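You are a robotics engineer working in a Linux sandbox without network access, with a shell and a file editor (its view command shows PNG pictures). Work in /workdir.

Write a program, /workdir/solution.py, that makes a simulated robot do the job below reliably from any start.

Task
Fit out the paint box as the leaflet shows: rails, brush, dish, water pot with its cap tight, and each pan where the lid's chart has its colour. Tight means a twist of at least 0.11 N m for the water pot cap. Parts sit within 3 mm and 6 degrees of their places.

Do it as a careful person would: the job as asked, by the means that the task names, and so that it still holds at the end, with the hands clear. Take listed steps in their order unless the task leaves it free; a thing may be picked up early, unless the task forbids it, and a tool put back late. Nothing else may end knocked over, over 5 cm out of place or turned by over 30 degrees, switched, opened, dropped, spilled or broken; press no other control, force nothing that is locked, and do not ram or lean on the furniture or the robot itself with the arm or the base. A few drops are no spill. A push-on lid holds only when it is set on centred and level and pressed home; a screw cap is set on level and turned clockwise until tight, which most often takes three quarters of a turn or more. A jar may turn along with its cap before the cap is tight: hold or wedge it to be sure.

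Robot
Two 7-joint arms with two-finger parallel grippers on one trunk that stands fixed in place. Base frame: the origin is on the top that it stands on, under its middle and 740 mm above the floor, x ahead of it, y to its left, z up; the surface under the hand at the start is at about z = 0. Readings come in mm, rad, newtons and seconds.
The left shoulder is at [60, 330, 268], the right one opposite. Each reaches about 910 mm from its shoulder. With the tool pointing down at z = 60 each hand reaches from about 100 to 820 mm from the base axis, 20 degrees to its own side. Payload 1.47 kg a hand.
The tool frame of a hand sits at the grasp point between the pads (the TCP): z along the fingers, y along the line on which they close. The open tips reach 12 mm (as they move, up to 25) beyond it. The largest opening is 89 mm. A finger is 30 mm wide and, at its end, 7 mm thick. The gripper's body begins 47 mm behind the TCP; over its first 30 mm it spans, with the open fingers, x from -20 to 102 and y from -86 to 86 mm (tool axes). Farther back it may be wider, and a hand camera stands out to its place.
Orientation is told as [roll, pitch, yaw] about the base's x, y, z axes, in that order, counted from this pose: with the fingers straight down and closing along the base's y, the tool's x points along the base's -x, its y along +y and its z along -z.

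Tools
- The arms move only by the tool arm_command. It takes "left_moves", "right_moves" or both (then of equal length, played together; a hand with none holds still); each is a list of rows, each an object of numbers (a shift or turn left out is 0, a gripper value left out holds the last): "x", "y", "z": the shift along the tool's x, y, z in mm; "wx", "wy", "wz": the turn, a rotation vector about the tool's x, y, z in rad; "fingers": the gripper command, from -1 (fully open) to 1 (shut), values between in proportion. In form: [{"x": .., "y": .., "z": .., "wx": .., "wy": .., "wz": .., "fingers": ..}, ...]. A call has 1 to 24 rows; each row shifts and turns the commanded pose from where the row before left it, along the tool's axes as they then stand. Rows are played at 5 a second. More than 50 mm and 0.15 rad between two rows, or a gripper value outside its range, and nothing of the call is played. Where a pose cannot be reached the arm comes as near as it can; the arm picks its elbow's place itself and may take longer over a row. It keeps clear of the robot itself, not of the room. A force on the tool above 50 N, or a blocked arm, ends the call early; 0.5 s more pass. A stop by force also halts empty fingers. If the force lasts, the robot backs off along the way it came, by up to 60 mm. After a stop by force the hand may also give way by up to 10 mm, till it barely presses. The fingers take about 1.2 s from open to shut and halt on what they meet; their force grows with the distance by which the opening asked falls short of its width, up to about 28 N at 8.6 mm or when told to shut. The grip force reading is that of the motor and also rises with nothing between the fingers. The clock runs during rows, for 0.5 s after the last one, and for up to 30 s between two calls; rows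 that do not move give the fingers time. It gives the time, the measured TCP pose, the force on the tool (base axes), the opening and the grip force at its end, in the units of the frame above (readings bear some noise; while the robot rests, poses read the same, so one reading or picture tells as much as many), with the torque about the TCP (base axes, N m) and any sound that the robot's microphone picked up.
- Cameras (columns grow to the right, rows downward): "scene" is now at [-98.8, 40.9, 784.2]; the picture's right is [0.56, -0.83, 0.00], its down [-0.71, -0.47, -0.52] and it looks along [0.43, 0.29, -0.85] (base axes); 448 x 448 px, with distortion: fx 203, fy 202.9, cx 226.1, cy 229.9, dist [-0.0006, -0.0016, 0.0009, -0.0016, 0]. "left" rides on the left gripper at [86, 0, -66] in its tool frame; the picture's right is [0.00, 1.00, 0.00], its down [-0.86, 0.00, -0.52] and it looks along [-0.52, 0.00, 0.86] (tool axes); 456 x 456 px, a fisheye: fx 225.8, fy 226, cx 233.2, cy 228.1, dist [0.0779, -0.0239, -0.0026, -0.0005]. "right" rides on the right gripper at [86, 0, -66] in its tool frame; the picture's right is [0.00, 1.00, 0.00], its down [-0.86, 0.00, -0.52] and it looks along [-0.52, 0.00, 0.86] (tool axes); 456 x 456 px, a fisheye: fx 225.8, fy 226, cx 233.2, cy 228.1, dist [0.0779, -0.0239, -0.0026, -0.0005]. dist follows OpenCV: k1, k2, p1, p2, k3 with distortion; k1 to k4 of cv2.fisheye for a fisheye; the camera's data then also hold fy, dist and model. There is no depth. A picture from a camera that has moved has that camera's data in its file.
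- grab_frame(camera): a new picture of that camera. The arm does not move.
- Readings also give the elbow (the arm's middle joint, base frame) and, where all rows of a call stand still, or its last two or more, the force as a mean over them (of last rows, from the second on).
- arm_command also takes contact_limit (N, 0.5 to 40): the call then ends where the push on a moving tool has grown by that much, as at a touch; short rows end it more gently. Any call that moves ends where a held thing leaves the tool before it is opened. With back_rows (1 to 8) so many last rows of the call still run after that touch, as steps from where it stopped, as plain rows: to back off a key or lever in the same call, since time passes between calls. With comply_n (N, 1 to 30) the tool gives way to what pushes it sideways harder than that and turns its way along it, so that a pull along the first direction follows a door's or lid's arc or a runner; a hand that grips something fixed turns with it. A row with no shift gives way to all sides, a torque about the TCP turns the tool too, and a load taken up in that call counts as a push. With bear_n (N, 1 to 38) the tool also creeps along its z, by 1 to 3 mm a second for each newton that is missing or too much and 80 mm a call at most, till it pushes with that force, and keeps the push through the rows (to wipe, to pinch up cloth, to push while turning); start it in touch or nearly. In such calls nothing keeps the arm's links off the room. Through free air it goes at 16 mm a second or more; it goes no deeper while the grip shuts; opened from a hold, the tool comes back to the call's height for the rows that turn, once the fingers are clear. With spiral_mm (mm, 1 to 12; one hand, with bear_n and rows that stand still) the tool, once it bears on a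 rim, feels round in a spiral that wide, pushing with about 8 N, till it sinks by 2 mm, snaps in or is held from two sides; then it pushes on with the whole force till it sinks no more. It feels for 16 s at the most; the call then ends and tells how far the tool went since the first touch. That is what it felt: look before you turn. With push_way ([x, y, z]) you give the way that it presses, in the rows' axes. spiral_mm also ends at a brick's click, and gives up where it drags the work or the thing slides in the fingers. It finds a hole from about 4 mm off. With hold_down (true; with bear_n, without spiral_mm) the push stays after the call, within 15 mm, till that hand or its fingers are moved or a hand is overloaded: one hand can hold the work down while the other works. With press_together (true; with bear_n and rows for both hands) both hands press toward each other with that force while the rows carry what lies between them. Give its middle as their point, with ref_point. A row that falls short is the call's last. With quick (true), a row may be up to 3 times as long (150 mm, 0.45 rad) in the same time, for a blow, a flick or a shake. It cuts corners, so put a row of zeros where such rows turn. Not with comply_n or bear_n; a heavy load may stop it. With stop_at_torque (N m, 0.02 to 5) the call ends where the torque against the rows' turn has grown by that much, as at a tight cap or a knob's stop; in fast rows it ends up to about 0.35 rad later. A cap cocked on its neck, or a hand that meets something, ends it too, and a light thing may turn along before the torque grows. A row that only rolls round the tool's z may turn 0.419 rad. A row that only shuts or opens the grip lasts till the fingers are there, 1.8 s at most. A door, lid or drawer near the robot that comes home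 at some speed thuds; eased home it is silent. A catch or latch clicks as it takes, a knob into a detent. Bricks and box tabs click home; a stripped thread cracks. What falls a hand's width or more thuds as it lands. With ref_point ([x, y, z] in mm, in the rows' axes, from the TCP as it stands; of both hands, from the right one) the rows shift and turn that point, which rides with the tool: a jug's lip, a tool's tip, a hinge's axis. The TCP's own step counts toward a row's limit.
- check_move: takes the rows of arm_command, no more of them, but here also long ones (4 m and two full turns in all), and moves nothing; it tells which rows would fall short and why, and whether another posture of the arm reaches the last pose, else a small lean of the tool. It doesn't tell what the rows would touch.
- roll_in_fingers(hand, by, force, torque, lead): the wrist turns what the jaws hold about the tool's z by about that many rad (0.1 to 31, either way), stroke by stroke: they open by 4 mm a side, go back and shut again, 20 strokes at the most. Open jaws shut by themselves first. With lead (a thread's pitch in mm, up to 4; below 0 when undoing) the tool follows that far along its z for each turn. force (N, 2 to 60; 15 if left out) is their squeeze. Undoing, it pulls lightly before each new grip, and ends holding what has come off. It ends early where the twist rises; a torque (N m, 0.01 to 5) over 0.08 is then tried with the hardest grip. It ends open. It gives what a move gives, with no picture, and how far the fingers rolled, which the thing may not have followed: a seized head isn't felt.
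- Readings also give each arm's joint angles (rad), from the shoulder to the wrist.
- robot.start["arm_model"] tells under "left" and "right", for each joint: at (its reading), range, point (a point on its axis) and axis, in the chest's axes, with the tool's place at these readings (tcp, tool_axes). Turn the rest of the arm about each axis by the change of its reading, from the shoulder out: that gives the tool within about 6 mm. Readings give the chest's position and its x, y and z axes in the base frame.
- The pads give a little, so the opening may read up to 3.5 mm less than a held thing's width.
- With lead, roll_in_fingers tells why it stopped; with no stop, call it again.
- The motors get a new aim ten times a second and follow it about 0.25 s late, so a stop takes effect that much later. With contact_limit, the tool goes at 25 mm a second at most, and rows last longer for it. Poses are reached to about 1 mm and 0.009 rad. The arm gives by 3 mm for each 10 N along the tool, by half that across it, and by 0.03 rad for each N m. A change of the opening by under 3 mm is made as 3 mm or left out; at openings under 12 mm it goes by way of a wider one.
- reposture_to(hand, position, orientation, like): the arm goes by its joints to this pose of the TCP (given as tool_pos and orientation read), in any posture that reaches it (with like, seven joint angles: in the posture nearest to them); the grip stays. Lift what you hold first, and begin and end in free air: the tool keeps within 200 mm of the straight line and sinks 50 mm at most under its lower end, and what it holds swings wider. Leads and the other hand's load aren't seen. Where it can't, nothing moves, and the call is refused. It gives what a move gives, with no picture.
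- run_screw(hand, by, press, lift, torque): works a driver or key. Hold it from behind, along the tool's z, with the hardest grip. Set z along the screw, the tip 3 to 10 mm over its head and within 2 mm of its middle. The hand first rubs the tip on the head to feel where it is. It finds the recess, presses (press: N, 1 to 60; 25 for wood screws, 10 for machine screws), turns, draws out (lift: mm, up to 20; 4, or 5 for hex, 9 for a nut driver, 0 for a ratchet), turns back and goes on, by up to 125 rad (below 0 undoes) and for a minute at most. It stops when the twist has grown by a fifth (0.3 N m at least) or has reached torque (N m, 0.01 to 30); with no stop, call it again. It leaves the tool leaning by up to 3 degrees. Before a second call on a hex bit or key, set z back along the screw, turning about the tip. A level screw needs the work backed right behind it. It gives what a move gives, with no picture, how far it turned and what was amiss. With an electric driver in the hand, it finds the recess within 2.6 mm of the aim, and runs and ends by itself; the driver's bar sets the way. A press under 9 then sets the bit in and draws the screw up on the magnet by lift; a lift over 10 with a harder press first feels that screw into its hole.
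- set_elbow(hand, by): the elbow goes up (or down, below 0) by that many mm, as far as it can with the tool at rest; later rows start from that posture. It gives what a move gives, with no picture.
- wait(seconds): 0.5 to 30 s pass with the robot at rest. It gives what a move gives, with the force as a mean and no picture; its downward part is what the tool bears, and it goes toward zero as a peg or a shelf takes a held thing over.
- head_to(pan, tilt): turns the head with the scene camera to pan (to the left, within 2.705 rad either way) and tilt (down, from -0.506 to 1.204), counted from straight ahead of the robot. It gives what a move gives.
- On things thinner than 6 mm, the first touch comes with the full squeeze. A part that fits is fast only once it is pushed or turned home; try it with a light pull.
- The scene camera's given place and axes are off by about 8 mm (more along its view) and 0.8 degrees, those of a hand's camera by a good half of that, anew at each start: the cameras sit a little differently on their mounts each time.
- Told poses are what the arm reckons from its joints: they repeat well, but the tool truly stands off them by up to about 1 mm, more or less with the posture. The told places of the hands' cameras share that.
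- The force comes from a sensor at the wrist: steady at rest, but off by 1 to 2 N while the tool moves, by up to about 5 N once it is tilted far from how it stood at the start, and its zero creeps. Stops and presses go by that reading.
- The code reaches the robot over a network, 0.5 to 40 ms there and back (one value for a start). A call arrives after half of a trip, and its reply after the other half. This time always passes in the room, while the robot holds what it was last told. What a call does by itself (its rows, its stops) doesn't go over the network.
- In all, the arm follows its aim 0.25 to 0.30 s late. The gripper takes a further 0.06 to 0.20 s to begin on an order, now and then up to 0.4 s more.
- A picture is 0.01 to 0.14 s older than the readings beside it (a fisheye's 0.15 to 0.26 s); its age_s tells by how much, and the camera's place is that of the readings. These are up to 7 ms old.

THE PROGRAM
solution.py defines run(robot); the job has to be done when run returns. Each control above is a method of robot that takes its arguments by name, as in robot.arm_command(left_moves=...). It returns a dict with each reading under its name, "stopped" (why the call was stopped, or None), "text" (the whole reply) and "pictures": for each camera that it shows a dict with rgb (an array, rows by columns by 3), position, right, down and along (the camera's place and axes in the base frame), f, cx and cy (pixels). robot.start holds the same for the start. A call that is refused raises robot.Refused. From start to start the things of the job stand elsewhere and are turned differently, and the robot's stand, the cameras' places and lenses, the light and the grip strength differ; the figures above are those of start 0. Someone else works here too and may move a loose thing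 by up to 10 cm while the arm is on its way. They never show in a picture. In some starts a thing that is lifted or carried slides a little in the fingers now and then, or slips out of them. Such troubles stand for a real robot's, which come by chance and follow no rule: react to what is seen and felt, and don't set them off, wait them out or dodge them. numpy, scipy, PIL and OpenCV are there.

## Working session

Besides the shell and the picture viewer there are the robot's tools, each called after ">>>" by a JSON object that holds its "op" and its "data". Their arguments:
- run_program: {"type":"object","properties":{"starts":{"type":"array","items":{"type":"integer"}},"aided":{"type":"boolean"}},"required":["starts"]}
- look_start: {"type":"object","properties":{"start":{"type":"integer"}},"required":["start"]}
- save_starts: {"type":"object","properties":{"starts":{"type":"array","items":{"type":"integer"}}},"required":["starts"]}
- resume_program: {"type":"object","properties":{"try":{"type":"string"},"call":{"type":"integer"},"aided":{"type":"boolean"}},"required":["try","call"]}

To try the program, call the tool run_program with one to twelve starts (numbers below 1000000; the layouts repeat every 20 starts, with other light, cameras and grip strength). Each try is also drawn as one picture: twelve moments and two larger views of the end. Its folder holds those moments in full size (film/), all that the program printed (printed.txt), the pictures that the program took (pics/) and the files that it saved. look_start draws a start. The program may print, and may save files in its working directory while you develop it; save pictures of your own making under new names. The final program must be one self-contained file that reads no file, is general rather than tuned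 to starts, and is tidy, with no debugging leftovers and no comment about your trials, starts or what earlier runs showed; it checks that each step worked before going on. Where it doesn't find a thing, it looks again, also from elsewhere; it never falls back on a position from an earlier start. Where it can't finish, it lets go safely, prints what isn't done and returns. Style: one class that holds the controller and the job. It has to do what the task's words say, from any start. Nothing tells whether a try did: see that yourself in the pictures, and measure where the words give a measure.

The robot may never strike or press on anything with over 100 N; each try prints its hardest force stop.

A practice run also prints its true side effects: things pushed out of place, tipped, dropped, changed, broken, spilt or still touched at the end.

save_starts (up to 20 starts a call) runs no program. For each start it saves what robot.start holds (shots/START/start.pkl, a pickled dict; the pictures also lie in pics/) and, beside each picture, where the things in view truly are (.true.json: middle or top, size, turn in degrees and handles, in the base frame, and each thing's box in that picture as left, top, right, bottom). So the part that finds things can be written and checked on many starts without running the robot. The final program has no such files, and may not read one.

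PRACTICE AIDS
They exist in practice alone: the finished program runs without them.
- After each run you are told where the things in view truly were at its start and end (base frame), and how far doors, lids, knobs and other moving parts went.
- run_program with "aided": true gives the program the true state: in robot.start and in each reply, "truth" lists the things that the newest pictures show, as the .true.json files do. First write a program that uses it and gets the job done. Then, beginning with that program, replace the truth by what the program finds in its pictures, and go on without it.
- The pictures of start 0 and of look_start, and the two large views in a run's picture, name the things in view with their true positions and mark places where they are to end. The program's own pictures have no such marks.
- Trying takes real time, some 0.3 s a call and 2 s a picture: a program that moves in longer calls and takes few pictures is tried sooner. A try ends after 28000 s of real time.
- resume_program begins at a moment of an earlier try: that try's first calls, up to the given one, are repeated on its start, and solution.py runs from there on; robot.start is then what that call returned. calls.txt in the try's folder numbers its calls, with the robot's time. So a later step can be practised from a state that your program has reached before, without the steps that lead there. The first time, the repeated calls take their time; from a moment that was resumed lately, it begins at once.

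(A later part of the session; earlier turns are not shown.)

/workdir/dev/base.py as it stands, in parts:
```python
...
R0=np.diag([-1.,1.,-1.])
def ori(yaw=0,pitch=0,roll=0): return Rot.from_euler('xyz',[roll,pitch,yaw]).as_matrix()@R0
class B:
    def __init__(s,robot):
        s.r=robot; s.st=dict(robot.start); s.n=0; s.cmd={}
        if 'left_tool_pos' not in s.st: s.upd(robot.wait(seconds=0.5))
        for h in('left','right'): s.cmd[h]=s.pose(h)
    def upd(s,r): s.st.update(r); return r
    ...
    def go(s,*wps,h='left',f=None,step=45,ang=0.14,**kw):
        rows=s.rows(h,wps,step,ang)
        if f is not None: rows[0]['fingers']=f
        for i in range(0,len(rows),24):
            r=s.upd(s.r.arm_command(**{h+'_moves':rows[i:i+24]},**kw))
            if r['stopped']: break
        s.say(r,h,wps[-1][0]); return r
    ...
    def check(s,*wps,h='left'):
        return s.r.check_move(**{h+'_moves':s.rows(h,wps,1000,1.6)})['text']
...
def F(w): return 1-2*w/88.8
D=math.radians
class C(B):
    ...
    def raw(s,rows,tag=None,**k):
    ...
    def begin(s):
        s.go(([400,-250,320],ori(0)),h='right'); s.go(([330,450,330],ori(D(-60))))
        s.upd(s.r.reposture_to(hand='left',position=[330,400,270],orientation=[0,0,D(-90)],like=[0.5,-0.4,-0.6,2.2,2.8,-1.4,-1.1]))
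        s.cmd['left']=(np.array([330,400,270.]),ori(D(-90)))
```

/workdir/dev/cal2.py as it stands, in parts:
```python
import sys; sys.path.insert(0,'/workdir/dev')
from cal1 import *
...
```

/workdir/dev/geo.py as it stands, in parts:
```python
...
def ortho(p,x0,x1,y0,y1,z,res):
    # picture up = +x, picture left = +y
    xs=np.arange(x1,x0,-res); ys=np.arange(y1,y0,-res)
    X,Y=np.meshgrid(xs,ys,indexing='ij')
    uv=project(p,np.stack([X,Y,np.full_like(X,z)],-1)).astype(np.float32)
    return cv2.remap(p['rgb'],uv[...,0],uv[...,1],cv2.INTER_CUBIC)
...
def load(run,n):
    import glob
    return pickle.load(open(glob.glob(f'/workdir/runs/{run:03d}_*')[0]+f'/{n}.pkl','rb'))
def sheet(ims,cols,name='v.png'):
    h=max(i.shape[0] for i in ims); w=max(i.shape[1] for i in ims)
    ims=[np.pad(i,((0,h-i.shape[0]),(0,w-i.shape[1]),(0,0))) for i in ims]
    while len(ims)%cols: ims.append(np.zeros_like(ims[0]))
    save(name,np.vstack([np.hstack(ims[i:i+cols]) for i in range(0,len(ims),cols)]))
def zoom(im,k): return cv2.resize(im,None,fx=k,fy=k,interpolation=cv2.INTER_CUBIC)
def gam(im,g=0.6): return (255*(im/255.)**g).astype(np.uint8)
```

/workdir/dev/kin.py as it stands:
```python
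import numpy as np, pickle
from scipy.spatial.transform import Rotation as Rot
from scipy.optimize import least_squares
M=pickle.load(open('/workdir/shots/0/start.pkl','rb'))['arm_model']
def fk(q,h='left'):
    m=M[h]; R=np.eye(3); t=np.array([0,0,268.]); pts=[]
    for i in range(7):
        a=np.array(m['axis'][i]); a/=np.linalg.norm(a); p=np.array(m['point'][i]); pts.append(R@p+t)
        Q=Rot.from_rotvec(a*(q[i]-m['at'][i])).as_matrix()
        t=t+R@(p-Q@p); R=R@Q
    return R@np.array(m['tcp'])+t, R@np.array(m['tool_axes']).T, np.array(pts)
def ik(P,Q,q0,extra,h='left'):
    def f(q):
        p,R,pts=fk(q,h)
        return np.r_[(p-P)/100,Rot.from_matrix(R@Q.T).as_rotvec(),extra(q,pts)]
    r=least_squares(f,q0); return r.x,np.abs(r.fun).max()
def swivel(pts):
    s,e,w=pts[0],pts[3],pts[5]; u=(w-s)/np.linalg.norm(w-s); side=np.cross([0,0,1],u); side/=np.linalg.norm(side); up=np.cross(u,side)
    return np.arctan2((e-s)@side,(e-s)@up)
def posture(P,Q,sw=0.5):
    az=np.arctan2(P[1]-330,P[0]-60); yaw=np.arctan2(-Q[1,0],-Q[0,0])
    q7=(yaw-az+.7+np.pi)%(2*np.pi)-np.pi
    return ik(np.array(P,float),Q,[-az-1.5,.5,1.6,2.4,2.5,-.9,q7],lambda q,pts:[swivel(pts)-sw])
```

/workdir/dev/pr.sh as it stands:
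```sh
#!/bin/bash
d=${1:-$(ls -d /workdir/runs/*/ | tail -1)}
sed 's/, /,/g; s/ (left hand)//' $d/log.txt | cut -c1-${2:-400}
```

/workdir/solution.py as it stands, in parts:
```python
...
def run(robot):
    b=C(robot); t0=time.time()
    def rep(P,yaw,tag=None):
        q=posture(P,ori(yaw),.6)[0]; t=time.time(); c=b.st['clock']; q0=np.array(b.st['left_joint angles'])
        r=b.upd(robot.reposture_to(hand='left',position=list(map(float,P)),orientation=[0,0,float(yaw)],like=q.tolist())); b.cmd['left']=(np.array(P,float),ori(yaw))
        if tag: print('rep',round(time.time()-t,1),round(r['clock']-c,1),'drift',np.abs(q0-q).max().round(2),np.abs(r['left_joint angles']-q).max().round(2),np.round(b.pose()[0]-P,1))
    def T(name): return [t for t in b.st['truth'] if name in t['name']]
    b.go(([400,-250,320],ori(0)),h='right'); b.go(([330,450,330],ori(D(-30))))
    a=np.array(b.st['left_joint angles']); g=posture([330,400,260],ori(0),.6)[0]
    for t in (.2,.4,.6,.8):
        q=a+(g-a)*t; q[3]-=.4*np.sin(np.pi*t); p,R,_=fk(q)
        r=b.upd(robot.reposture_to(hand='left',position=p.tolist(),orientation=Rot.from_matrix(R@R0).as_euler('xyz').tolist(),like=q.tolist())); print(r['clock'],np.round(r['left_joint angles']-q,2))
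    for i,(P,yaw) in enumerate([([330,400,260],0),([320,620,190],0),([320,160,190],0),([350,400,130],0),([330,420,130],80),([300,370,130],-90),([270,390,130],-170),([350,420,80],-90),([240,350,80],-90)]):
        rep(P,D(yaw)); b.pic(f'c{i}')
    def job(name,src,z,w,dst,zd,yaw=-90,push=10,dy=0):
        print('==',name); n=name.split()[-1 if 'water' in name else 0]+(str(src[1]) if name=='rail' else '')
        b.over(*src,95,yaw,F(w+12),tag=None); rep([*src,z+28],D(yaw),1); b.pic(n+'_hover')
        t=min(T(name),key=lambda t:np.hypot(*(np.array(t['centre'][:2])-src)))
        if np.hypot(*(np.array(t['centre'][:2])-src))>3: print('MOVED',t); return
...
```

>>> {"op": "run_program", "data": {"starts": [17], "aided": true}}

```text
start 17: the program crashed; ended at 9 s after 7 calls; force stops 2, the hardest at 53 N; side effects: none; picture: runs/009_start17/film.png
truly, at the start (base frame, mm): pan rail middle [328.0, 630.0, 16.0], turned -90.0 degrees; pan rail middle [328.0, 150.0, 16.0], turned -90.0 degrees; yellow paint pan middle [255.0, 590.0, 15.0], turned -90.0 degrees; orange paint pan middle [190.0, 100.0, 15.0], turned -90.0 degrees; red paint pan middle [190.0, 620.0, 15.0], turned -90.0 degrees; pink paint pan middle [255.0, 130.0, 15.0], turned -90.0 degrees; purple paint pan middle [190.0, 220.0, 15.0], turned -90.0 degrees; blue paint pan middle [255.0, 650.0, 15.0], turned -90.0 degrees; teal paint pan middle [190.0, 160.0, 15.0], turned -90.0 degrees; green paint pan middle [190.0, 560.0, 15.0], turned -90.0 degrees; brown paint pan middle [255.0, 190.0, 15.0], turned -90.0 degrees; black paint pan middle [190.0, 680.0, 15.0], turned -90.0 degrees; red travel brush middle [400.0, 630.0, 23.0], turned -90.0 degrees; square mixing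 dish middle [405.0, 75.0, 17.0], turned -90.0 degrees; square water pot middle [405.0, 200.0, 24.0], turned -90.0 degrees; water pot cap middle [405.0, 140.0, 14.0], turned -90.0 degrees
truly, at the end (base frame, mm): pan rail middle [328.0, 630.0, 16.0], turned -90.0 degrees; pan rail middle [328.0, 150.0, 16.0], turned -90.0 degrees; yellow paint pan middle [255.0, 590.0, 15.0], turned -90.0 degrees; orange paint pan middle [190.0, 100.0, 15.0], turned -90.0 degrees; red paint pan middle [190.0, 620.0, 15.0], turned -90.0 degrees; pink paint pan middle [255.0, 130.0, 15.0], turned -90.0 degrees; purple paint pan middle [190.0, 220.0, 15.0], turned -90.0 degrees; blue paint pan middle [255.0, 650.0, 15.0], turned -90.0 degrees; teal paint pan middle [190.0, 160.0, 15.0], turned -90.0 degrees; green paint pan middle [190.0, 560.0, 15.0], turned -90.0 degrees; brown paint pan middle [255.0, 190.0, 15.0], turned -90.0 degrees; black paint pan middle [190.0, 680.0, 15.0], turned -90.0 degrees; red travel brush middle [400.0, 630.0, 23.0], turned -90.0 degrees; square mixing dish middle [405.0, 75.0, 17.0], turned -90.0 degrees; square water pot middle [405.0, 200.0, 24.0], turned -90.0 degrees; water pot cap middle [405.0, 140.0, 14.0], turned -90.0 degrees
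Traceback (most recent call last):
  File "solution.py", line 17, in run
    rep(P,D(yaw)); b.pic(f'c{i}')
    ~~~^^^^^^^^^^
  File "solution.py", line 8, in rep
    r=b.upd(robot.reposture_to(hand='left',position=list(map(float,P)),orientation=[0,0,float(yaw)],like=q.tolist())); b.cmd['left']=(np.array(P,float),ori(yaw))
            ~~~~~~~~~~~~~~~~~~^^^^^^^^^^^^^^^^^^^^^^^^^^^^^^^^^^^^^^^^^^^^^^^^^^^^^^^^^^^^^^^^^^^^^^^^^^^^^^^^^^^^^^
Refused: it found no way there; nothing moved
```

```bash
cd /workdir; dev/pr.sh | sed 's/ op [0-9.]* [0-9.]*//' | awk '/^== (red|orange|yellow|teal|blue|green)/{s=1} /^== (brown|dish|pink|purple)/{s=0} !s || /wiggle|==|LOST|MOVED/'
```

```text
[400,-250,320] -> 2.7 [400.5,-249.9,319.6] [0.0,0.0,0.0] F [0.0,-0.1,0.0] T [0.01,0.0,0.01]
[330,450,330] -> 4.0 [329.4,449.8,329.9] [-0.001,-0.005,-0.525] F [0.0,0.0,0.5] T [0.0,0.01,-0.01]
5.4 [ 0.02  0.01 -0.02 -0.01 -0.02  0.    0.02]
6.7 [-0.03 -0.01  0.02  0.01  0.02  0.01 -0.01]
7.8 [ 0.3  -0.22 -0.4   0.05 -0.32  0.44  0.22]
8.8 [ 0.62 -0.44 -0.81 -0.07 -0.67  0.91  0.45]
```

```bash
cd /workdir; python3 -c "
import sys; sys.path.insert(0,'dev')
from geo import *
import glob
a=pickle.load(open('shots/10/start.pkl','rb'))['pictures']['scene']['rgb']
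p=pickle.load(open('shots/14/start.pkl','rb'))['pictures']['left']
o=gam(ortho(p,-300,900,200,1100,0,2)).copy()
for x in range(-200,900,100): cv2.putText(o,'-'+str(x),(150,(900-x)//2+4),0,.4,(255,0,0))
for y in range(300,1100,100): cv2.putText(o,'|'+str(y),((1100-y)//2-2,160),0,.4,(255,0,0))
f=sorted(glob.glob('runs/009_start17/film/*'))
sheet([zoom(a,1.3),o,cv2.resize(cv2.imread(f[-1])[...,::-1],(560,560))],3)
"
```

```text
(no output)
```

View /workdir/pics/v.png

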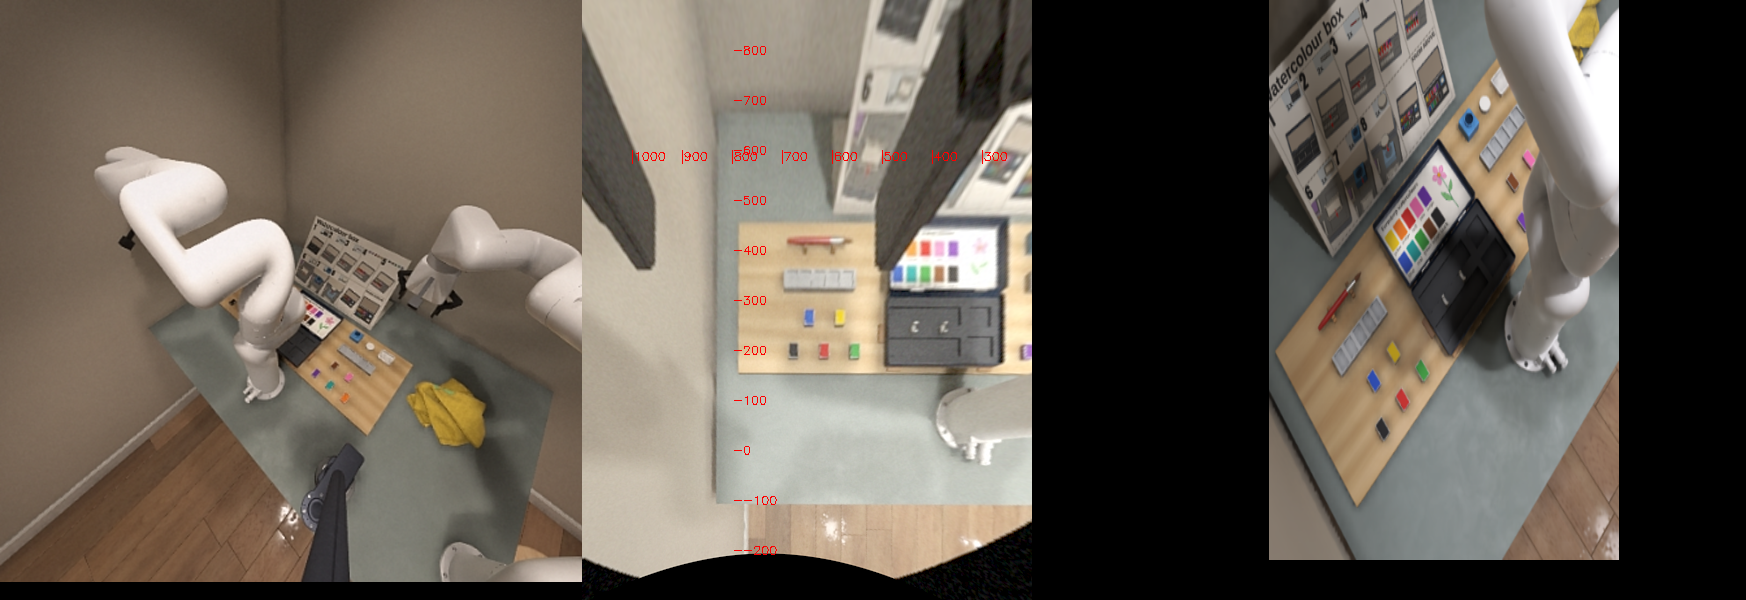

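```bash
cd /workdir; python3 -c "
import sys; sys.path.insert(0,'dev')
from kin import *; from base import ori
np.set_printoptions(precision=2,suppress=True,linewidth=200)
g=posture([330,400,260],ori(0),.6)[0]
for a in ([-0.5,-0.55,0.15,2.3,0.03,1.35,2.7],[-1.237, -0.581, 0.52, 2.196, 0.279, 1.47, 2.3]):
  W=np.array([a,[-1.5,-.1,1.3,1.9,.1,1.25,2.2],[-2.6,.6,2.6,2.3,-.3,1.3,2.2],[-2.6,.85,2.6,2.75,1.2,.2,1.2],g])
  for u,v in zip(W,W[1:]):
    print(*[fk(u+(v-u)*t)[0].round() for t in np.linspace(0,1,5)],fk(v)[1][:,2],fk(v)[2][[3,5]].round().ravel())
"
python3 - <<'E'
s=open('solution.py').read()
s=s.replace("for t in (.2,.4,.6,.8):","for q in np.array([[-1.5,-.1,1.3,1.9,.1,1.25,2.2],[-2.6,.6,2.6,2.3,-.3,1.3,2.2],[-2.6,.85,2.6,2.75,1.2,.2,1.2]]):").replace("q=a+(g-a)*t; q[3]-=.4*np.sin(np.pi*t); ","")
open('solution.py','w').write(s)
E
```

```text
[370. 440. 315.] [410. 438. 308.] [451. 431. 293.] [491. 418. 282.] [531. 403. 288.] [ 0.02  0.01 -1.  ] [109. 311. 561. 452. 384. 533.]
[531. 403. 288.] [497. 394. 237.] [467. 380. 233.] [439. 374. 261.] [409. 380. 303.] [ 0.08 -0.01 -1.  ] [-36. 419. 535. 314. 393. 543.]
[409. 380. 303.] [435. 296. 318.] [460. 260. 350.] [480. 273. 366.] [482. 318. 341.] [ 0.8  -0.48 -0.35] [-89. 451. 495. 247. 371. 436.]
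[482. 318. 341.] [509. 404. 331.] [481. 453. 282.] [412. 447. 246.] [330. 400. 260.] [-0. -0. -1.] [ 64. 471. 530. 400. 371. 507.]
[349. 501. 330.] [394. 493. 310.] [441. 474. 292.] [487. 443. 283.] [531. 403. 288.] [ 0.02  0.01 -1.  ] [109. 311. 561. 452. 384. 533.]
[531. 403. 288.] [497. 394. 237.] [467. 380. 233.] [439. 374. 261.] [409. 380. 303.] [ 0.08 -0.01 -1.  ] [-36. 419. 535. 314. 393. 543.]
[409. 380. 303.] [435. 296. 318.] [460. 260. 350.] [480. 273. 366.] [482. 318. 341.] [ 0.8  -0.48 -0.35] [-89. 451. 495. 247. 371. 436.]
[482. 318. 341.] [509. 404. 331.] [481. 453. 282.] [412. 447. 246.] [330. 400. 260.] [-0. -0. -1.] [ 64. 471. 530. 400. 371. 507.]
```

>>> {"op": "run_program", "data": {"starts": [17], "aided": true}}

```text
start 17: the program crashed; ended at 60 s after 52 calls; force stops 0; side effects: pan rail is still touched; picture: runs/010_start17/film.png
truly, at the start (base frame, mm): pan rail middle [328.0, 630.0, 16.0], turned -90.0 degrees; pan rail middle [328.0, 150.0, 16.0], turned -90.0 degrees; yellow paint pan middle [255.0, 590.0, 15.0], turned -90.0 degrees; orange paint pan middle [190.0, 100.0, 15.0], turned -90.0 degrees; red paint pan middle [190.0, 620.0, 15.0], turned -90.0 degrees; pink paint pan middle [255.0, 130.0, 15.0], turned -90.0 degrees; purple paint pan middle [190.0, 220.0, 15.0], turned -90.0 degrees; blue paint pan middle [255.0, 650.0, 15.0], turned -90.0 degrees; teal paint pan middle [190.0, 160.0, 15.0], turned -90.0 degrees; green paint pan middle [190.0, 560.0, 15.0], turned -90.0 degrees; brown paint pan middle [255.0, 190.0, 15.0], turned -90.0 degrees; black paint pan middle [190.0, 680.0, 15.0], turned -90.0 degrees; red travel brush middle [400.0, 630.0, 23.0], turned -90.0 degrees; square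 mixing dish middle [405.0, 75.0, 17.0], turned -90.0 degrees; square water pot middle [405.0, 200.0, 24.0], turned -90.0 degrees; water pot cap middle [405.0, 140.0, 14.0], turned -90.0 degrees
truly, at the end (base frame, mm): pan rail middle [259.0, 424.0, 20.0], turned -90.0 degrees; pan rail middle [211.0, 424.0, 68.0], turned -90.0 degrees; yellow paint pan middle [255.0, 590.0, 15.0], turned -90.0 degrees; orange paint pan middle [190.0, 100.0, 15.0], turned -90.0 degrees; red paint pan middle [190.0, 620.0, 15.0], turned -90.0 degrees; pink paint pan middle [255.0, 130.0, 15.0], turned -90.0 degrees; purple paint pan middle [190.0, 220.0, 15.0], turned -90.0 degrees; blue paint pan middle [255.0, 650.0, 15.0], turned -90.0 degrees; teal paint pan middle [190.0, 160.0, 15.0], turned -90.0 degrees; brown paint pan middle [255.0, 190.0, 15.0], turned -90.0 degrees; black paint pan middle [190.0, 680.0, 15.0], turned -90.0 degrees; red travel brush middle [400.0, 630.0, 23.0], turned -90.0 degrees; square mixing dish middle [405.0, 75.0, 17.0], turned -90.0 degrees; square water pot middle [405.0, 200.0, 24.0], turned -90.0 degrees; water pot cap middle [405.0, 140.0, 14.0], turned -90.0 degrees; paint box middle [229.0, 390.0, 22.0], turned -90.0 degrees
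Traceback (most recent call last):
  File "solution.py", line 45, in run
    job('rail',(328,150),42,36,(198,423.5),46)
    ~~~^^^^^^^^^^^^^^^^^^^^^^^^^^^^^^^^^^^^^^^
  File "solution.py", line 25, in job
    r=b.over(*dst,95,yaw,tag=None); rep([*dst,zd+28],D(yaw),1); b.pic(n+'_above'); b.truth(name)
                                    ~~~^^^^^^^^^^^^^^^^^^^^^^^
  File "solution.py", line 8, in rep
    r=b.upd(robot.reposture_to(hand='left',position=list(map(float,P)),orientation=[0,0,float(yaw)],like=q.tolist())); b.cmd['left']=(np.array(P,float),ori(yaw))
            ~~~~~~~~~~~~~~~~~~^^^^^^^^^^^^^^^^^^^^^^^^^^^^^^^^^^^^^^^^^^^^^^^^^^^^^^^^^^^^^^^^^^^^^^^^^^^^^^^^^^^^^^
Refused: it found no way there; nothing moved
```

```bash
cd /workdir; dev/pr.sh | sed 's/ op [0-9.]* [0-9.]*//' | awk '/^== (red|orange|yellow|teal|blue|green)/{s=1} /^== (brown|dish|pink|purple)/{s=0} !s || /wiggle|==|LOST|MOVED/'
```

```text
[400,-250,320] -> 2.7 [400.5,-249.9,319.6] [0.0,0.0,0.0] F [0.0,-0.1,0.0] T [0.01,0.0,0.01]
[330,450,330] -> 4.0 [329.4,449.8,329.9] [-0.001,-0.005,-0.525] F [0.0,0.0,0.5] T [0.0,0.01,-0.01]
6.1 [ 0.08  0.03 -0.06 -0.01 -0.04  0.    0.03]
8.2 [ 0.07  0.03 -0.05 -0.   -0.04  0.01  0.04]
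10.6 [ 0.04  0.02 -0.03  0.01 -0.06 -0.03  0.04]
== rail
rep 2.5 1.2 drift 0.42 0.01 [ 0.  -0.6  0.2]
rep 4.2 1.3 drift 0.49 0.04 [-0.1  0.  -0.6]
   TRUE [([258.0,423.0,48.0],-90.0,0,[40.0,55.0]),([328.0,150.0,16.0],-90.0,0,[9.0,23.0])]
down -> 45.2 [258.1,423.6,46.0] [-0.002,0.0,-1.569] F [0.5,-0.1,1.0] T [-0.03,0.04,-0.01] stopped in row 6: touch
press -> 46.4 [258.4,423.6,45.9] [-0.002,-0.002,-1.569] F [-1.0,0.0,10.2] T [-0.14,0.08,-0.01]
   TRUE [([258.0,424.0,20.0],-90.0,0,[13.0,27.0]),([328.0,150.0,16.0],-90.0,0,[9.0,23.0])]
open -> 47.7 [258.3,423.6,45.9] [-0.002,0.0,-1.569] F [0.3,0.1,0.0] T [-0.02,0.03,0.02]
   TRUE [([259.0,424.0,20.0],-90.0,0,[13.0,27.0]),([328.0,150.0,16.0],-90.0,0,[9.0,23.0])]
== rail
rep 2.9 1.0 drift 0.21 0.01 [ 0.  -0.1  0.2]
```

```bash
cd /workdir; cp solution.py dev/aided1.py; cat >> dev/kin.py <<'E'
def other(q): return np.array([q[0]+np.pi,-q[1],q[2]-np.pi,*q[3:]])
E
cat > solution.py <<'E'
import sys,time,re; sys.path.insert(0,'/workdir/dev')
from base import *
from kin import *
def run(robot):
    b=C(robot); first=b.st['left_tool_pos'][0]<100
    if first: b.begin()
    else:
        b.go(([400,-250,320],ori(0)),h='right'); b.go(([330,450,330],ori(D(-30))))
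        for q in np.array([[-1.5,-.1,1.3,1.9,.1,1.25,2.2],[-2.6,.6,2.6,2.3,-.3,1.3,2.2],[-2.6,.85,2.6,2.75,1.2,.2,1.2]]):
            p,R,_=fk(q); b.upd(robot.reposture_to(hand='left',position=p.tolist(),orientation=Rot.from_matrix(R@R0).as_euler('xyz').tolist(),like=q.tolist()))
    b.raw([{'fingers':F(40)}])
    for sw in (.3,.6):
        P=[290,400,150]; q=posture(P,ori(D(-100)),sw)[0]
        if first: q=other(q)
        r=b.upd(robot.reposture_to(hand='left',position=P,orientation=[0,0,D(-100)],like=q.tolist())); print('SW',sw,r['left_joint angles'])
        for n,(x,y,yaw) in {'railF':(198,423,-90),'F4':(198,396,-90),'F5':(198,369,-180),'dish':(199,316,-180),'purple':(190,220,-90)}.items():
            out=[]
            for z in (110,80,50):
                t=b.check(([280,y,z],ori(D(yaw))),([x,y,z],ori(D(yaw))))
                out.append('ok' if 'every' in t else re.search(r'\(row \d: (.*?mm)',t).group(1).replace("the arm would meet the robot's ",''))
            print(n,out)
E
```

```text
(no output)
```

>>> {"op": "run_program", "data": {"starts": [0,17], "aided": true}}

```text
start 0: the program ran to its end; ended at 16 s after 36 calls; force stops 0; side effects: none; picture: runs/011_start0/film.png
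truly, at the start (base frame, mm): pan rail middle [328.0, 630.0, 16.0], turned -90.0 degrees; pan rail middle [328.0, 150.0, 16.0], turned -90.0 degrees; yellow paint pan middle [255.0, 590.0, 15.0], turned -90.0 degrees; orange paint pan middle [190.0, 100.0, 15.0], turned -90.0 degrees; red paint pan middle [190.0, 620.0, 15.0], turned -90.0 degrees; pink paint pan middle [255.0, 130.0, 15.0], turned -90.0 degrees; purple paint pan middle [190.0, 220.0, 15.0], turned -90.0 degrees; blue paint pan middle [255.0, 650.0, 15.0], turned -90.0 degrees; teal paint pan middle [190.0, 160.0, 15.0], turned -90.0 degrees; green paint pan middle [190.0, 560.0, 15.0], turned -90.0 degrees; brown paint pan middle [255.0, 190.0, 15.0], turned -90.0 degrees; black paint pan middle [190.0, 680.0, 15.0], turned -90.0 degrees; red travel brush middle [400.0, 630.0, 23.0], turned -90.0 degrees; square mixing dish middle [405.0, 75.0, 17.0], turned -90.0 degrees; square water pot middle [405.0, 200.0, 24.0], turned -90.0 degrees; water pot cap middle [405.0, 140.0, 14.0], turned -90.0 degrees
truly, at the end (base frame, mm): pan rail middle [328.0, 630.0, 16.0], turned -90.0 degrees; pan rail middle [328.0, 150.0, 16.0], turned -90.0 degrees; yellow paint pan middle [255.0, 590.0, 15.0], turned -90.0 degrees; orange paint pan middle [190.0, 100.0, 15.0], turned -90.0 degrees; red paint pan middle [190.0, 620.0, 15.0], turned -90.0 degrees; pink paint pan middle [255.0, 130.0, 15.0], turned -90.0 degrees; purple paint pan middle [190.0, 220.0, 15.0], turned -90.0 degrees; blue paint pan middle [255.0, 650.0, 15.0], turned -90.0 degrees; teal paint pan middle [190.0, 160.0, 15.0], turned -90.0 degrees; green paint pan middle [190.0, 560.0, 15.0], turned -90.0 degrees; brown paint pan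 middle [255.0, 190.0, 15.0], turned -90.0 degrees; black paint pan middle [190.0, 680.0, 15.0], turned -90.0 degrees; red travel brush middle [400.0, 630.0, 23.0], turned -90.0 degrees; square mixing dish middle [405.0, 75.0, 17.0], turned -90.0 degrees; square water pot middle [405.0, 200.0, 24.0], turned -90.0 degrees; water pot cap middle [405.0, 140.0, 14.0], turned -90.0 degrees

start 17: the program ran to its end; ended at 17 s after 38 calls; force stops 0; side effects: none; picture: runs/011_start17/film.png
truly, at the start (base frame, mm): pan rail middle [328.0, 630.0, 16.0], turned -90.0 degrees; pan rail middle [328.0, 150.0, 16.0], turned -90.0 degrees; yellow paint pan middle [255.0, 590.0, 15.0], turned -90.0 degrees; orange paint pan middle [190.0, 100.0, 15.0], turned -90.0 degrees; red paint pan middle [190.0, 620.0, 15.0], turned -90.0 degrees; pink paint pan middle [255.0, 130.0, 15.0], turned -90.0 degrees; purple paint pan middle [190.0, 220.0, 15.0], turned -90.0 degrees; blue paint pan middle [255.0, 650.0, 15.0], turned -90.0 degrees; teal paint pan middle [190.0, 160.0, 15.0], turned -90.0 degrees; green paint pan middle [190.0, 560.0, 15.0], turned -90.0 degrees; brown paint pan middle [255.0, 190.0, 15.0], turned -90.0 degrees; black paint pan middle [190.0, 680.0, 15.0], turned -90.0 degrees; red travel brush middle [400.0, 630.0, 23.0], turned -90.0 degrees; square mixing dish middle [405.0, 75.0, 17.0], turned -90.0 degrees; square water pot middle [405.0, 200.0, 24.0], turned -90.0 degrees; water pot cap middle [405.0, 140.0, 14.0], turned -90.0 degrees
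truly, at the end (base frame, mm): pan rail middle [328.0, 630.0, 16.0], turned -90.0 degrees; pan rail middle [328.0, 150.0, 16.0], turned -90.0 degrees; yellow paint pan middle [255.0, 590.0, 15.0], turned -90.0 degrees; orange paint pan middle [190.0, 100.0, 15.0], turned -90.0 degrees; red paint pan middle [190.0, 620.0, 15.0], turned -90.0 degrees; pink paint pan middle [255.0, 130.0, 15.0], turned -90.0 degrees; purple paint pan middle [190.0, 220.0, 15.0], turned -90.0 degrees; blue paint pan middle [255.0, 650.0, 15.0], turned -90.0 degrees; teal paint pan middle [190.0, 160.0, 15.0], turned -90.0 degrees; green paint pan middle [190.0, 560.0, 15.0], turned -90.0 degrees; brown paint pan middle [255.0, 190.0, 15.0], turned -90.0 degrees; black paint pan middle [190.0, 680.0, 15.0], turned -90.0 degrees; red travel brush middle [400.0, 630.0, 23.0], turned -90.0 degrees; square mixing dish middle [405.0, 75.0, 17.0], turned -90.0 degrees; square water pot middle [405.0, 200.0, 24.0], turned -90.0 degrees; water pot cap middle [405.0, 140.0, 14.0], turned -90.0 degrees
```

```bash
cd /workdir; for d in $(ls -d runs/* | tail -2); do echo $d; dev/pr.sh $d | tail -12; done
```

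```text
runs/011_start0
SW 0.3 [0.918,-0.346,-1.007,2.466,2.77,-0.899,-1.569]
railF ['ok','ok','ok']
F4 ['ok','ok','ok']
F5 ['ok','ok','ok']
dish ['ok','ok','ok']
purple ['ok','ok','ok']
SW 0.6 [1.211,-0.614,-1.133,2.508,2.491,-1.03,-1.211]
railF ['ok','ok','ok']
F4 ['ok','ok','ok']
F5 ['ok','ok','ok']
dish ['ok','ok','ok']
purple ['ok','ok','ok']
runs/011_start17
SW 0.3 [-2.126,0.41,2.082,2.475,2.693,-0.927,-1.471]
railF ['ok','ok','ok']
F4 ['ok','ok','body; short by 10.0 mm']
F5 ['body; short by 36.0 mm','body; short by 20.0 mm','body; short by 33.0 mm']
dish ['body; short by 10.0 mm','body; short by 9.0 mm','body; short by 20.0 mm']
purple ['ok','ok','ok']
SW 0.6 [-1.895,0.665,2.0,2.517,2.447,-1.059,-1.154]
railF ['ok','ok','ok']
F4 ['body; short by 10.0 mm','ok','body; short by 10.0 mm']
F5 ['body; short by 36.0 mm','body; short by 20.0 mm','body; short by 31.0 mm']
dish ['body; short by 9.0 mm','body; short by 19.0 mm','body; short by 20.0 mm']
purple ['ok','ok','ok']
```

```bash
cd /workdir; cat >> dev/kin.py <<'E'
def posture(P,Q,sw=0.5):
    az=np.arctan2(P[1]-330,P[0]-60); yaw=np.arctan2(-Q[1,0],-Q[0,0])
    q7=(yaw-az-.7+np.pi)%(2*np.pi)-np.pi
    return ik(np.array(P,float),Q,[-az+1.5,.5,-1.6,2.4,-2.5,-.9,q7],lambda q,pts:[swivel(pts)+sw])
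WAY=np.array([[.9,-.1,-1.1,1.9,-.1,1.25,1.5],[2.3,.6,-2.6,2.3,.3,1.3,1],[2.3,.85,-2.6,2.75,-1.2,.2,.8]])
E
python3 -c "
import sys; sys.path.insert(0,'dev')
from kin import *; from base import ori
np.set_printoptions(precision=2,suppress=True,linewidth=200)
g=posture([330,400,260],ori(1.57),.5)[0]
for a in ([-0.5,-0.55,0.15,2.3,0.03,1.35,2.7],[-1.237, -0.581, 0.52, 2.196, 0.279, 1.47, 2.3]):
  W=np.array([a,*WAY,g])
  for u,v in zip(W,W[1:]):
    print(*[fk(u+(v-u)*t)[0].round() for t in np.linspace(0,1,5)],fk(v)[1][:,2],fk(v)[2][[3,5]].round().ravel())
T={'dish':(198,319,180),'panF1':(198,479,90),'purple':(190,220,90),'purple':(190,220,180),'orange':(170,30,90),'black':(190,680,180),'brush':(400,630,90),'dish0':(405,75,180),'dish0':(405,75,0)}
for n,(x,y,yaw) in T.items():
    print(n.ljust(7),*[posture([x,y,z],ori(np.radians(yaw)),.5)[0] for z in (40,100,220)])
"
cat > solution.py <<'E'
import sys,time,re; sys.path.insert(0,'/workdir/dev')
from base import *
from kin import *
def run(robot):
    b=C(robot)
    b.go(([400,-250,320],ori(0)),h='right'); b.go(([330,450,330],ori(D(-30))))
    for q in WAY:
        p,R,_=fk(q); b.upd(robot.reposture_to(hand='left',position=p.tolist(),orientation=Rot.from_matrix(R@R0).as_euler('xyz').tolist(),like=q.tolist()))
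    b.raw([{'fingers':F(50)}])
    for sw in (.5,.3,.6):
        P=[290,400,150 if sw!=.5 else 260]; q=posture(P,ori(D(100)),sw)[0]
        r=b.upd(robot.reposture_to(hand='left',position=P,orientation=[0,0,D(100)],like=q.tolist())); print('SW',sw,r['left_joint angles'])
        if sw==.5: continue
        for n,(x,y,yaw) in {'railF':(198,423,90),'F4':(198,396,90),'F4b':(198,396,180),'F5':(198,369,180),'dish':(199,316,180),'purple':(190,220,90)}.items():
            out=[]
            for z in (110,80,50):
                t=b.check(([280,y,z],ori(D(yaw))),*[([x+d,y,z],ori(D(yaw))) for d in range(12,-30,-3)])
                out.append('ok' if 'every' in t else str(12-3*(int(re.search(r'\(row (\d+)',t).group(1))-3))+('b' if 'body' in t else 'j'))
            print(n,out)
E
```

```text
[370. 440. 315.] [407. 441. 322.] [445. 444. 313.] [483. 447. 299.] [521. 447. 297.] [ 0.04  0.01 -1.  ] [ 93. 363. 562. 437. 430. 541.]
[521. 447. 297.] [490. 431. 232.] [458. 424. 223.] [432. 411. 254.] [408. 385. 303.] [ 0.07  0.04 -1.  ] [ -5. 216. 535. 321. 344. 543.]
[408. 385. 303.] [408. 473. 318.] [422. 515. 350.] [445. 508. 366.] [459. 466. 341.] [ 0.62  0.7  -0.35] [-47. 170. 495. 251. 347. 436.]
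[459. 466. 341.] [508. 410. 326.] [495. 373. 276.] [427. 371. 243.] [330. 400. 260.] [ 0. -0. -1.] [118. 226. 541. 383. 455. 507.]
[349. 501. 330.] [382. 493. 359.] [424. 489. 349.] [473. 474. 317.] [521. 447. 297.] [ 0.04  0.01 -1.  ] [ 93. 363. 562. 437. 430. 541.]
[521. 447. 297.] [490. 431. 232.] [458. 424. 223.] [432. 411. 254.] [408. 385. 303.] [ 0.07  0.04 -1.  ] [ -5. 216. 535. 321. 344. 543.]
[408. 385. 303.] [408. 473. 318.] [422. 515. 350.] [445. 508. 366.] [459. 466. 341.] [ 0.62  0.7  -0.35] [-47. 170. 495. 251. 347. 436.]
[459. 466. 341.] [508. 410. 326.] [495. 373. 276.] [427. 371. 243.] [330. 400. 260.] [ 0. -0. -1.] [118. 226. 541. 383. 455. 507.]
dish    [ 1.79  0.58 -2.1   3.01 -2.25 -0.66  1.98] [ 2.06  0.7  -2.38  2.91 -2.53 -0.88  2.26] [ 2.24  0.81 -2.65  2.65 -2.78 -1.26  2.48]
panF1   [ 0.6   0.5  -1.72  2.77 -2.24 -0.66 -0.35] [ 0.91  0.54 -2.05  2.7  -2.47 -0.84 -0.12] [ 1.2   0.62 -2.41  2.47 -2.71 -1.19  0.09]
purple  [ 2.28  0.53 -1.91  2.89 -2.24 -0.65 -3.61] [ 2.58  0.61 -2.23  2.81 -2.49 -0.85 -3.35] [ 2.82  0.71 -2.54  2.57 -2.74 -1.22 -3.14]
orange  [ 2.1   0.56 -1.13  2.32 -2.35 -0.73  1.97] [ 2.3   0.5  -1.35  2.27 -2.48 -0.87  2.09] [ 2.6   0.45 -1.72  2.08 -2.66 -1.17  2.24]
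black   [-0.52  0.64 -0.94  2.08 -2.41 -0.8   1.23] [-0.39  0.56 -1.09  2.04 -2.51 -0.92  1.32] [-0.21  0.47 -1.34  1.86 -2.65 -1.21  1.44]
brush   [-0.25  0.8  -0.73  1.68 -2.5  -0.92  0.33] [-0.2   0.72 -0.81  1.64 -2.56 -1.04  0.38] [-0.17  0.61 -0.9   1.46 -2.66 -1.31  0.47]
dish0   [ 1.17  0.74 -0.79  1.81 -2.47 -0.88  0.06] [ 1.24  0.66 -0.88  1.77 -2.54 -1.    0.12] [ 1.31  0.55 -1.01  1.59 -2.66 -1.27  0.22]
```

>>> {"op": "run_program", "data": {"starts": [0], "aided": true}}

```text
start 0: the program ran to its end; ended at 21 s after 45 calls; force stops 0; side effects: none; picture: runs/012_start0/film.png
truly, at the start (base frame, mm): pan rail middle [328.0, 630.0, 16.0], turned -90.0 degrees; pan rail middle [328.0, 150.0, 16.0], turned -90.0 degrees; yellow paint pan middle [255.0, 590.0, 15.0], turned -90.0 degrees; orange paint pan middle [190.0, 100.0, 15.0], turned -90.0 degrees; red paint pan middle [190.0, 620.0, 15.0], turned -90.0 degrees; pink paint pan middle [255.0, 130.0, 15.0], turned -90.0 degrees; purple paint pan middle [190.0, 220.0, 15.0], turned -90.0 degrees; blue paint pan middle [255.0, 650.0, 15.0], turned -90.0 degrees; teal paint pan middle [190.0, 160.0, 15.0], turned -90.0 degrees; green paint pan middle [190.0, 560.0, 15.0], turned -90.0 degrees; brown paint pan middle [255.0, 190.0, 15.0], turned -90.0 degrees; black paint pan middle [190.0, 680.0, 15.0], turned -90.0 degrees; red travel brush middle [400.0, 630.0, 23.0], turned -90.0 degrees; square mixing dish middle [405.0, 75.0, 17.0], turned -90.0 degrees; square water pot middle [405.0, 200.0, 24.0], turned -90.0 degrees; water pot cap middle [405.0, 140.0, 14.0], turned -90.0 degrees
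truly, at the end (base frame, mm): pan rail middle [328.0, 630.0, 16.0], turned -90.0 degrees; pan rail middle [328.0, 150.0, 16.0], turned -90.0 degrees; yellow paint pan middle [255.0, 590.0, 15.0], turned -90.0 degrees; orange paint pan middle [190.0, 100.0, 15.0], turned -90.0 degrees; red paint pan middle [190.0, 620.0, 15.0], turned -90.0 degrees; pink paint pan middle [255.0, 130.0, 15.0], turned -90.0 degrees; purple paint pan middle [190.0, 220.0, 15.0], turned -90.0 degrees; blue paint pan middle [255.0, 650.0, 15.0], turned -90.0 degrees; teal paint pan middle [190.0, 160.0, 15.0], turned -90.0 degrees; green paint pan middle [190.0, 560.0, 15.0], turned -90.0 degrees; brown paint pan middle [255.0, 190.0, 15.0], turned -90.0 degrees; black paint pan middle [190.0, 680.0, 15.0], turned -90.0 degrees; red travel brush middle [400.0, 630.0, 23.0], turned -90.0 degrees; square mixing dish middle [405.0, 75.0, 17.0], turned -90.0 degrees; square water pot middle [405.0, 200.0, 24.0], turned -90.0 degrees; water pot cap middle [405.0, 140.0, 14.0], turned -90.0 degrees
```

```bash
cd /workdir; dev/pr.sh | tail -15
```

```text
SW 0.5 [1.538,0.595,-2.279,2.278,-2.681,-1.302,0.78]
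SW 0.3 [1.552,0.391,-2.091,2.471,-2.71,-0.922,0.899]
railF ['ok','ok','ok']
F4 ['ok','ok','ok']
F4b ['ok','ok','ok']
F5 ['ok','-15b','-15b']
dish ['-24b','-12b','-12b']
purple ['ok','ok','ok']
SW 0.6 [1.309,0.649,-2.004,2.515,-2.457,-1.052,0.574]
railF ['ok','ok','ok']
F4 ['ok','ok','ok']
F4b ['ok','ok','ok']
F5 ['ok','-15b','-15b']
dish ['-24b','-12b','-12b']
purple ['ok','ok','ok']
```

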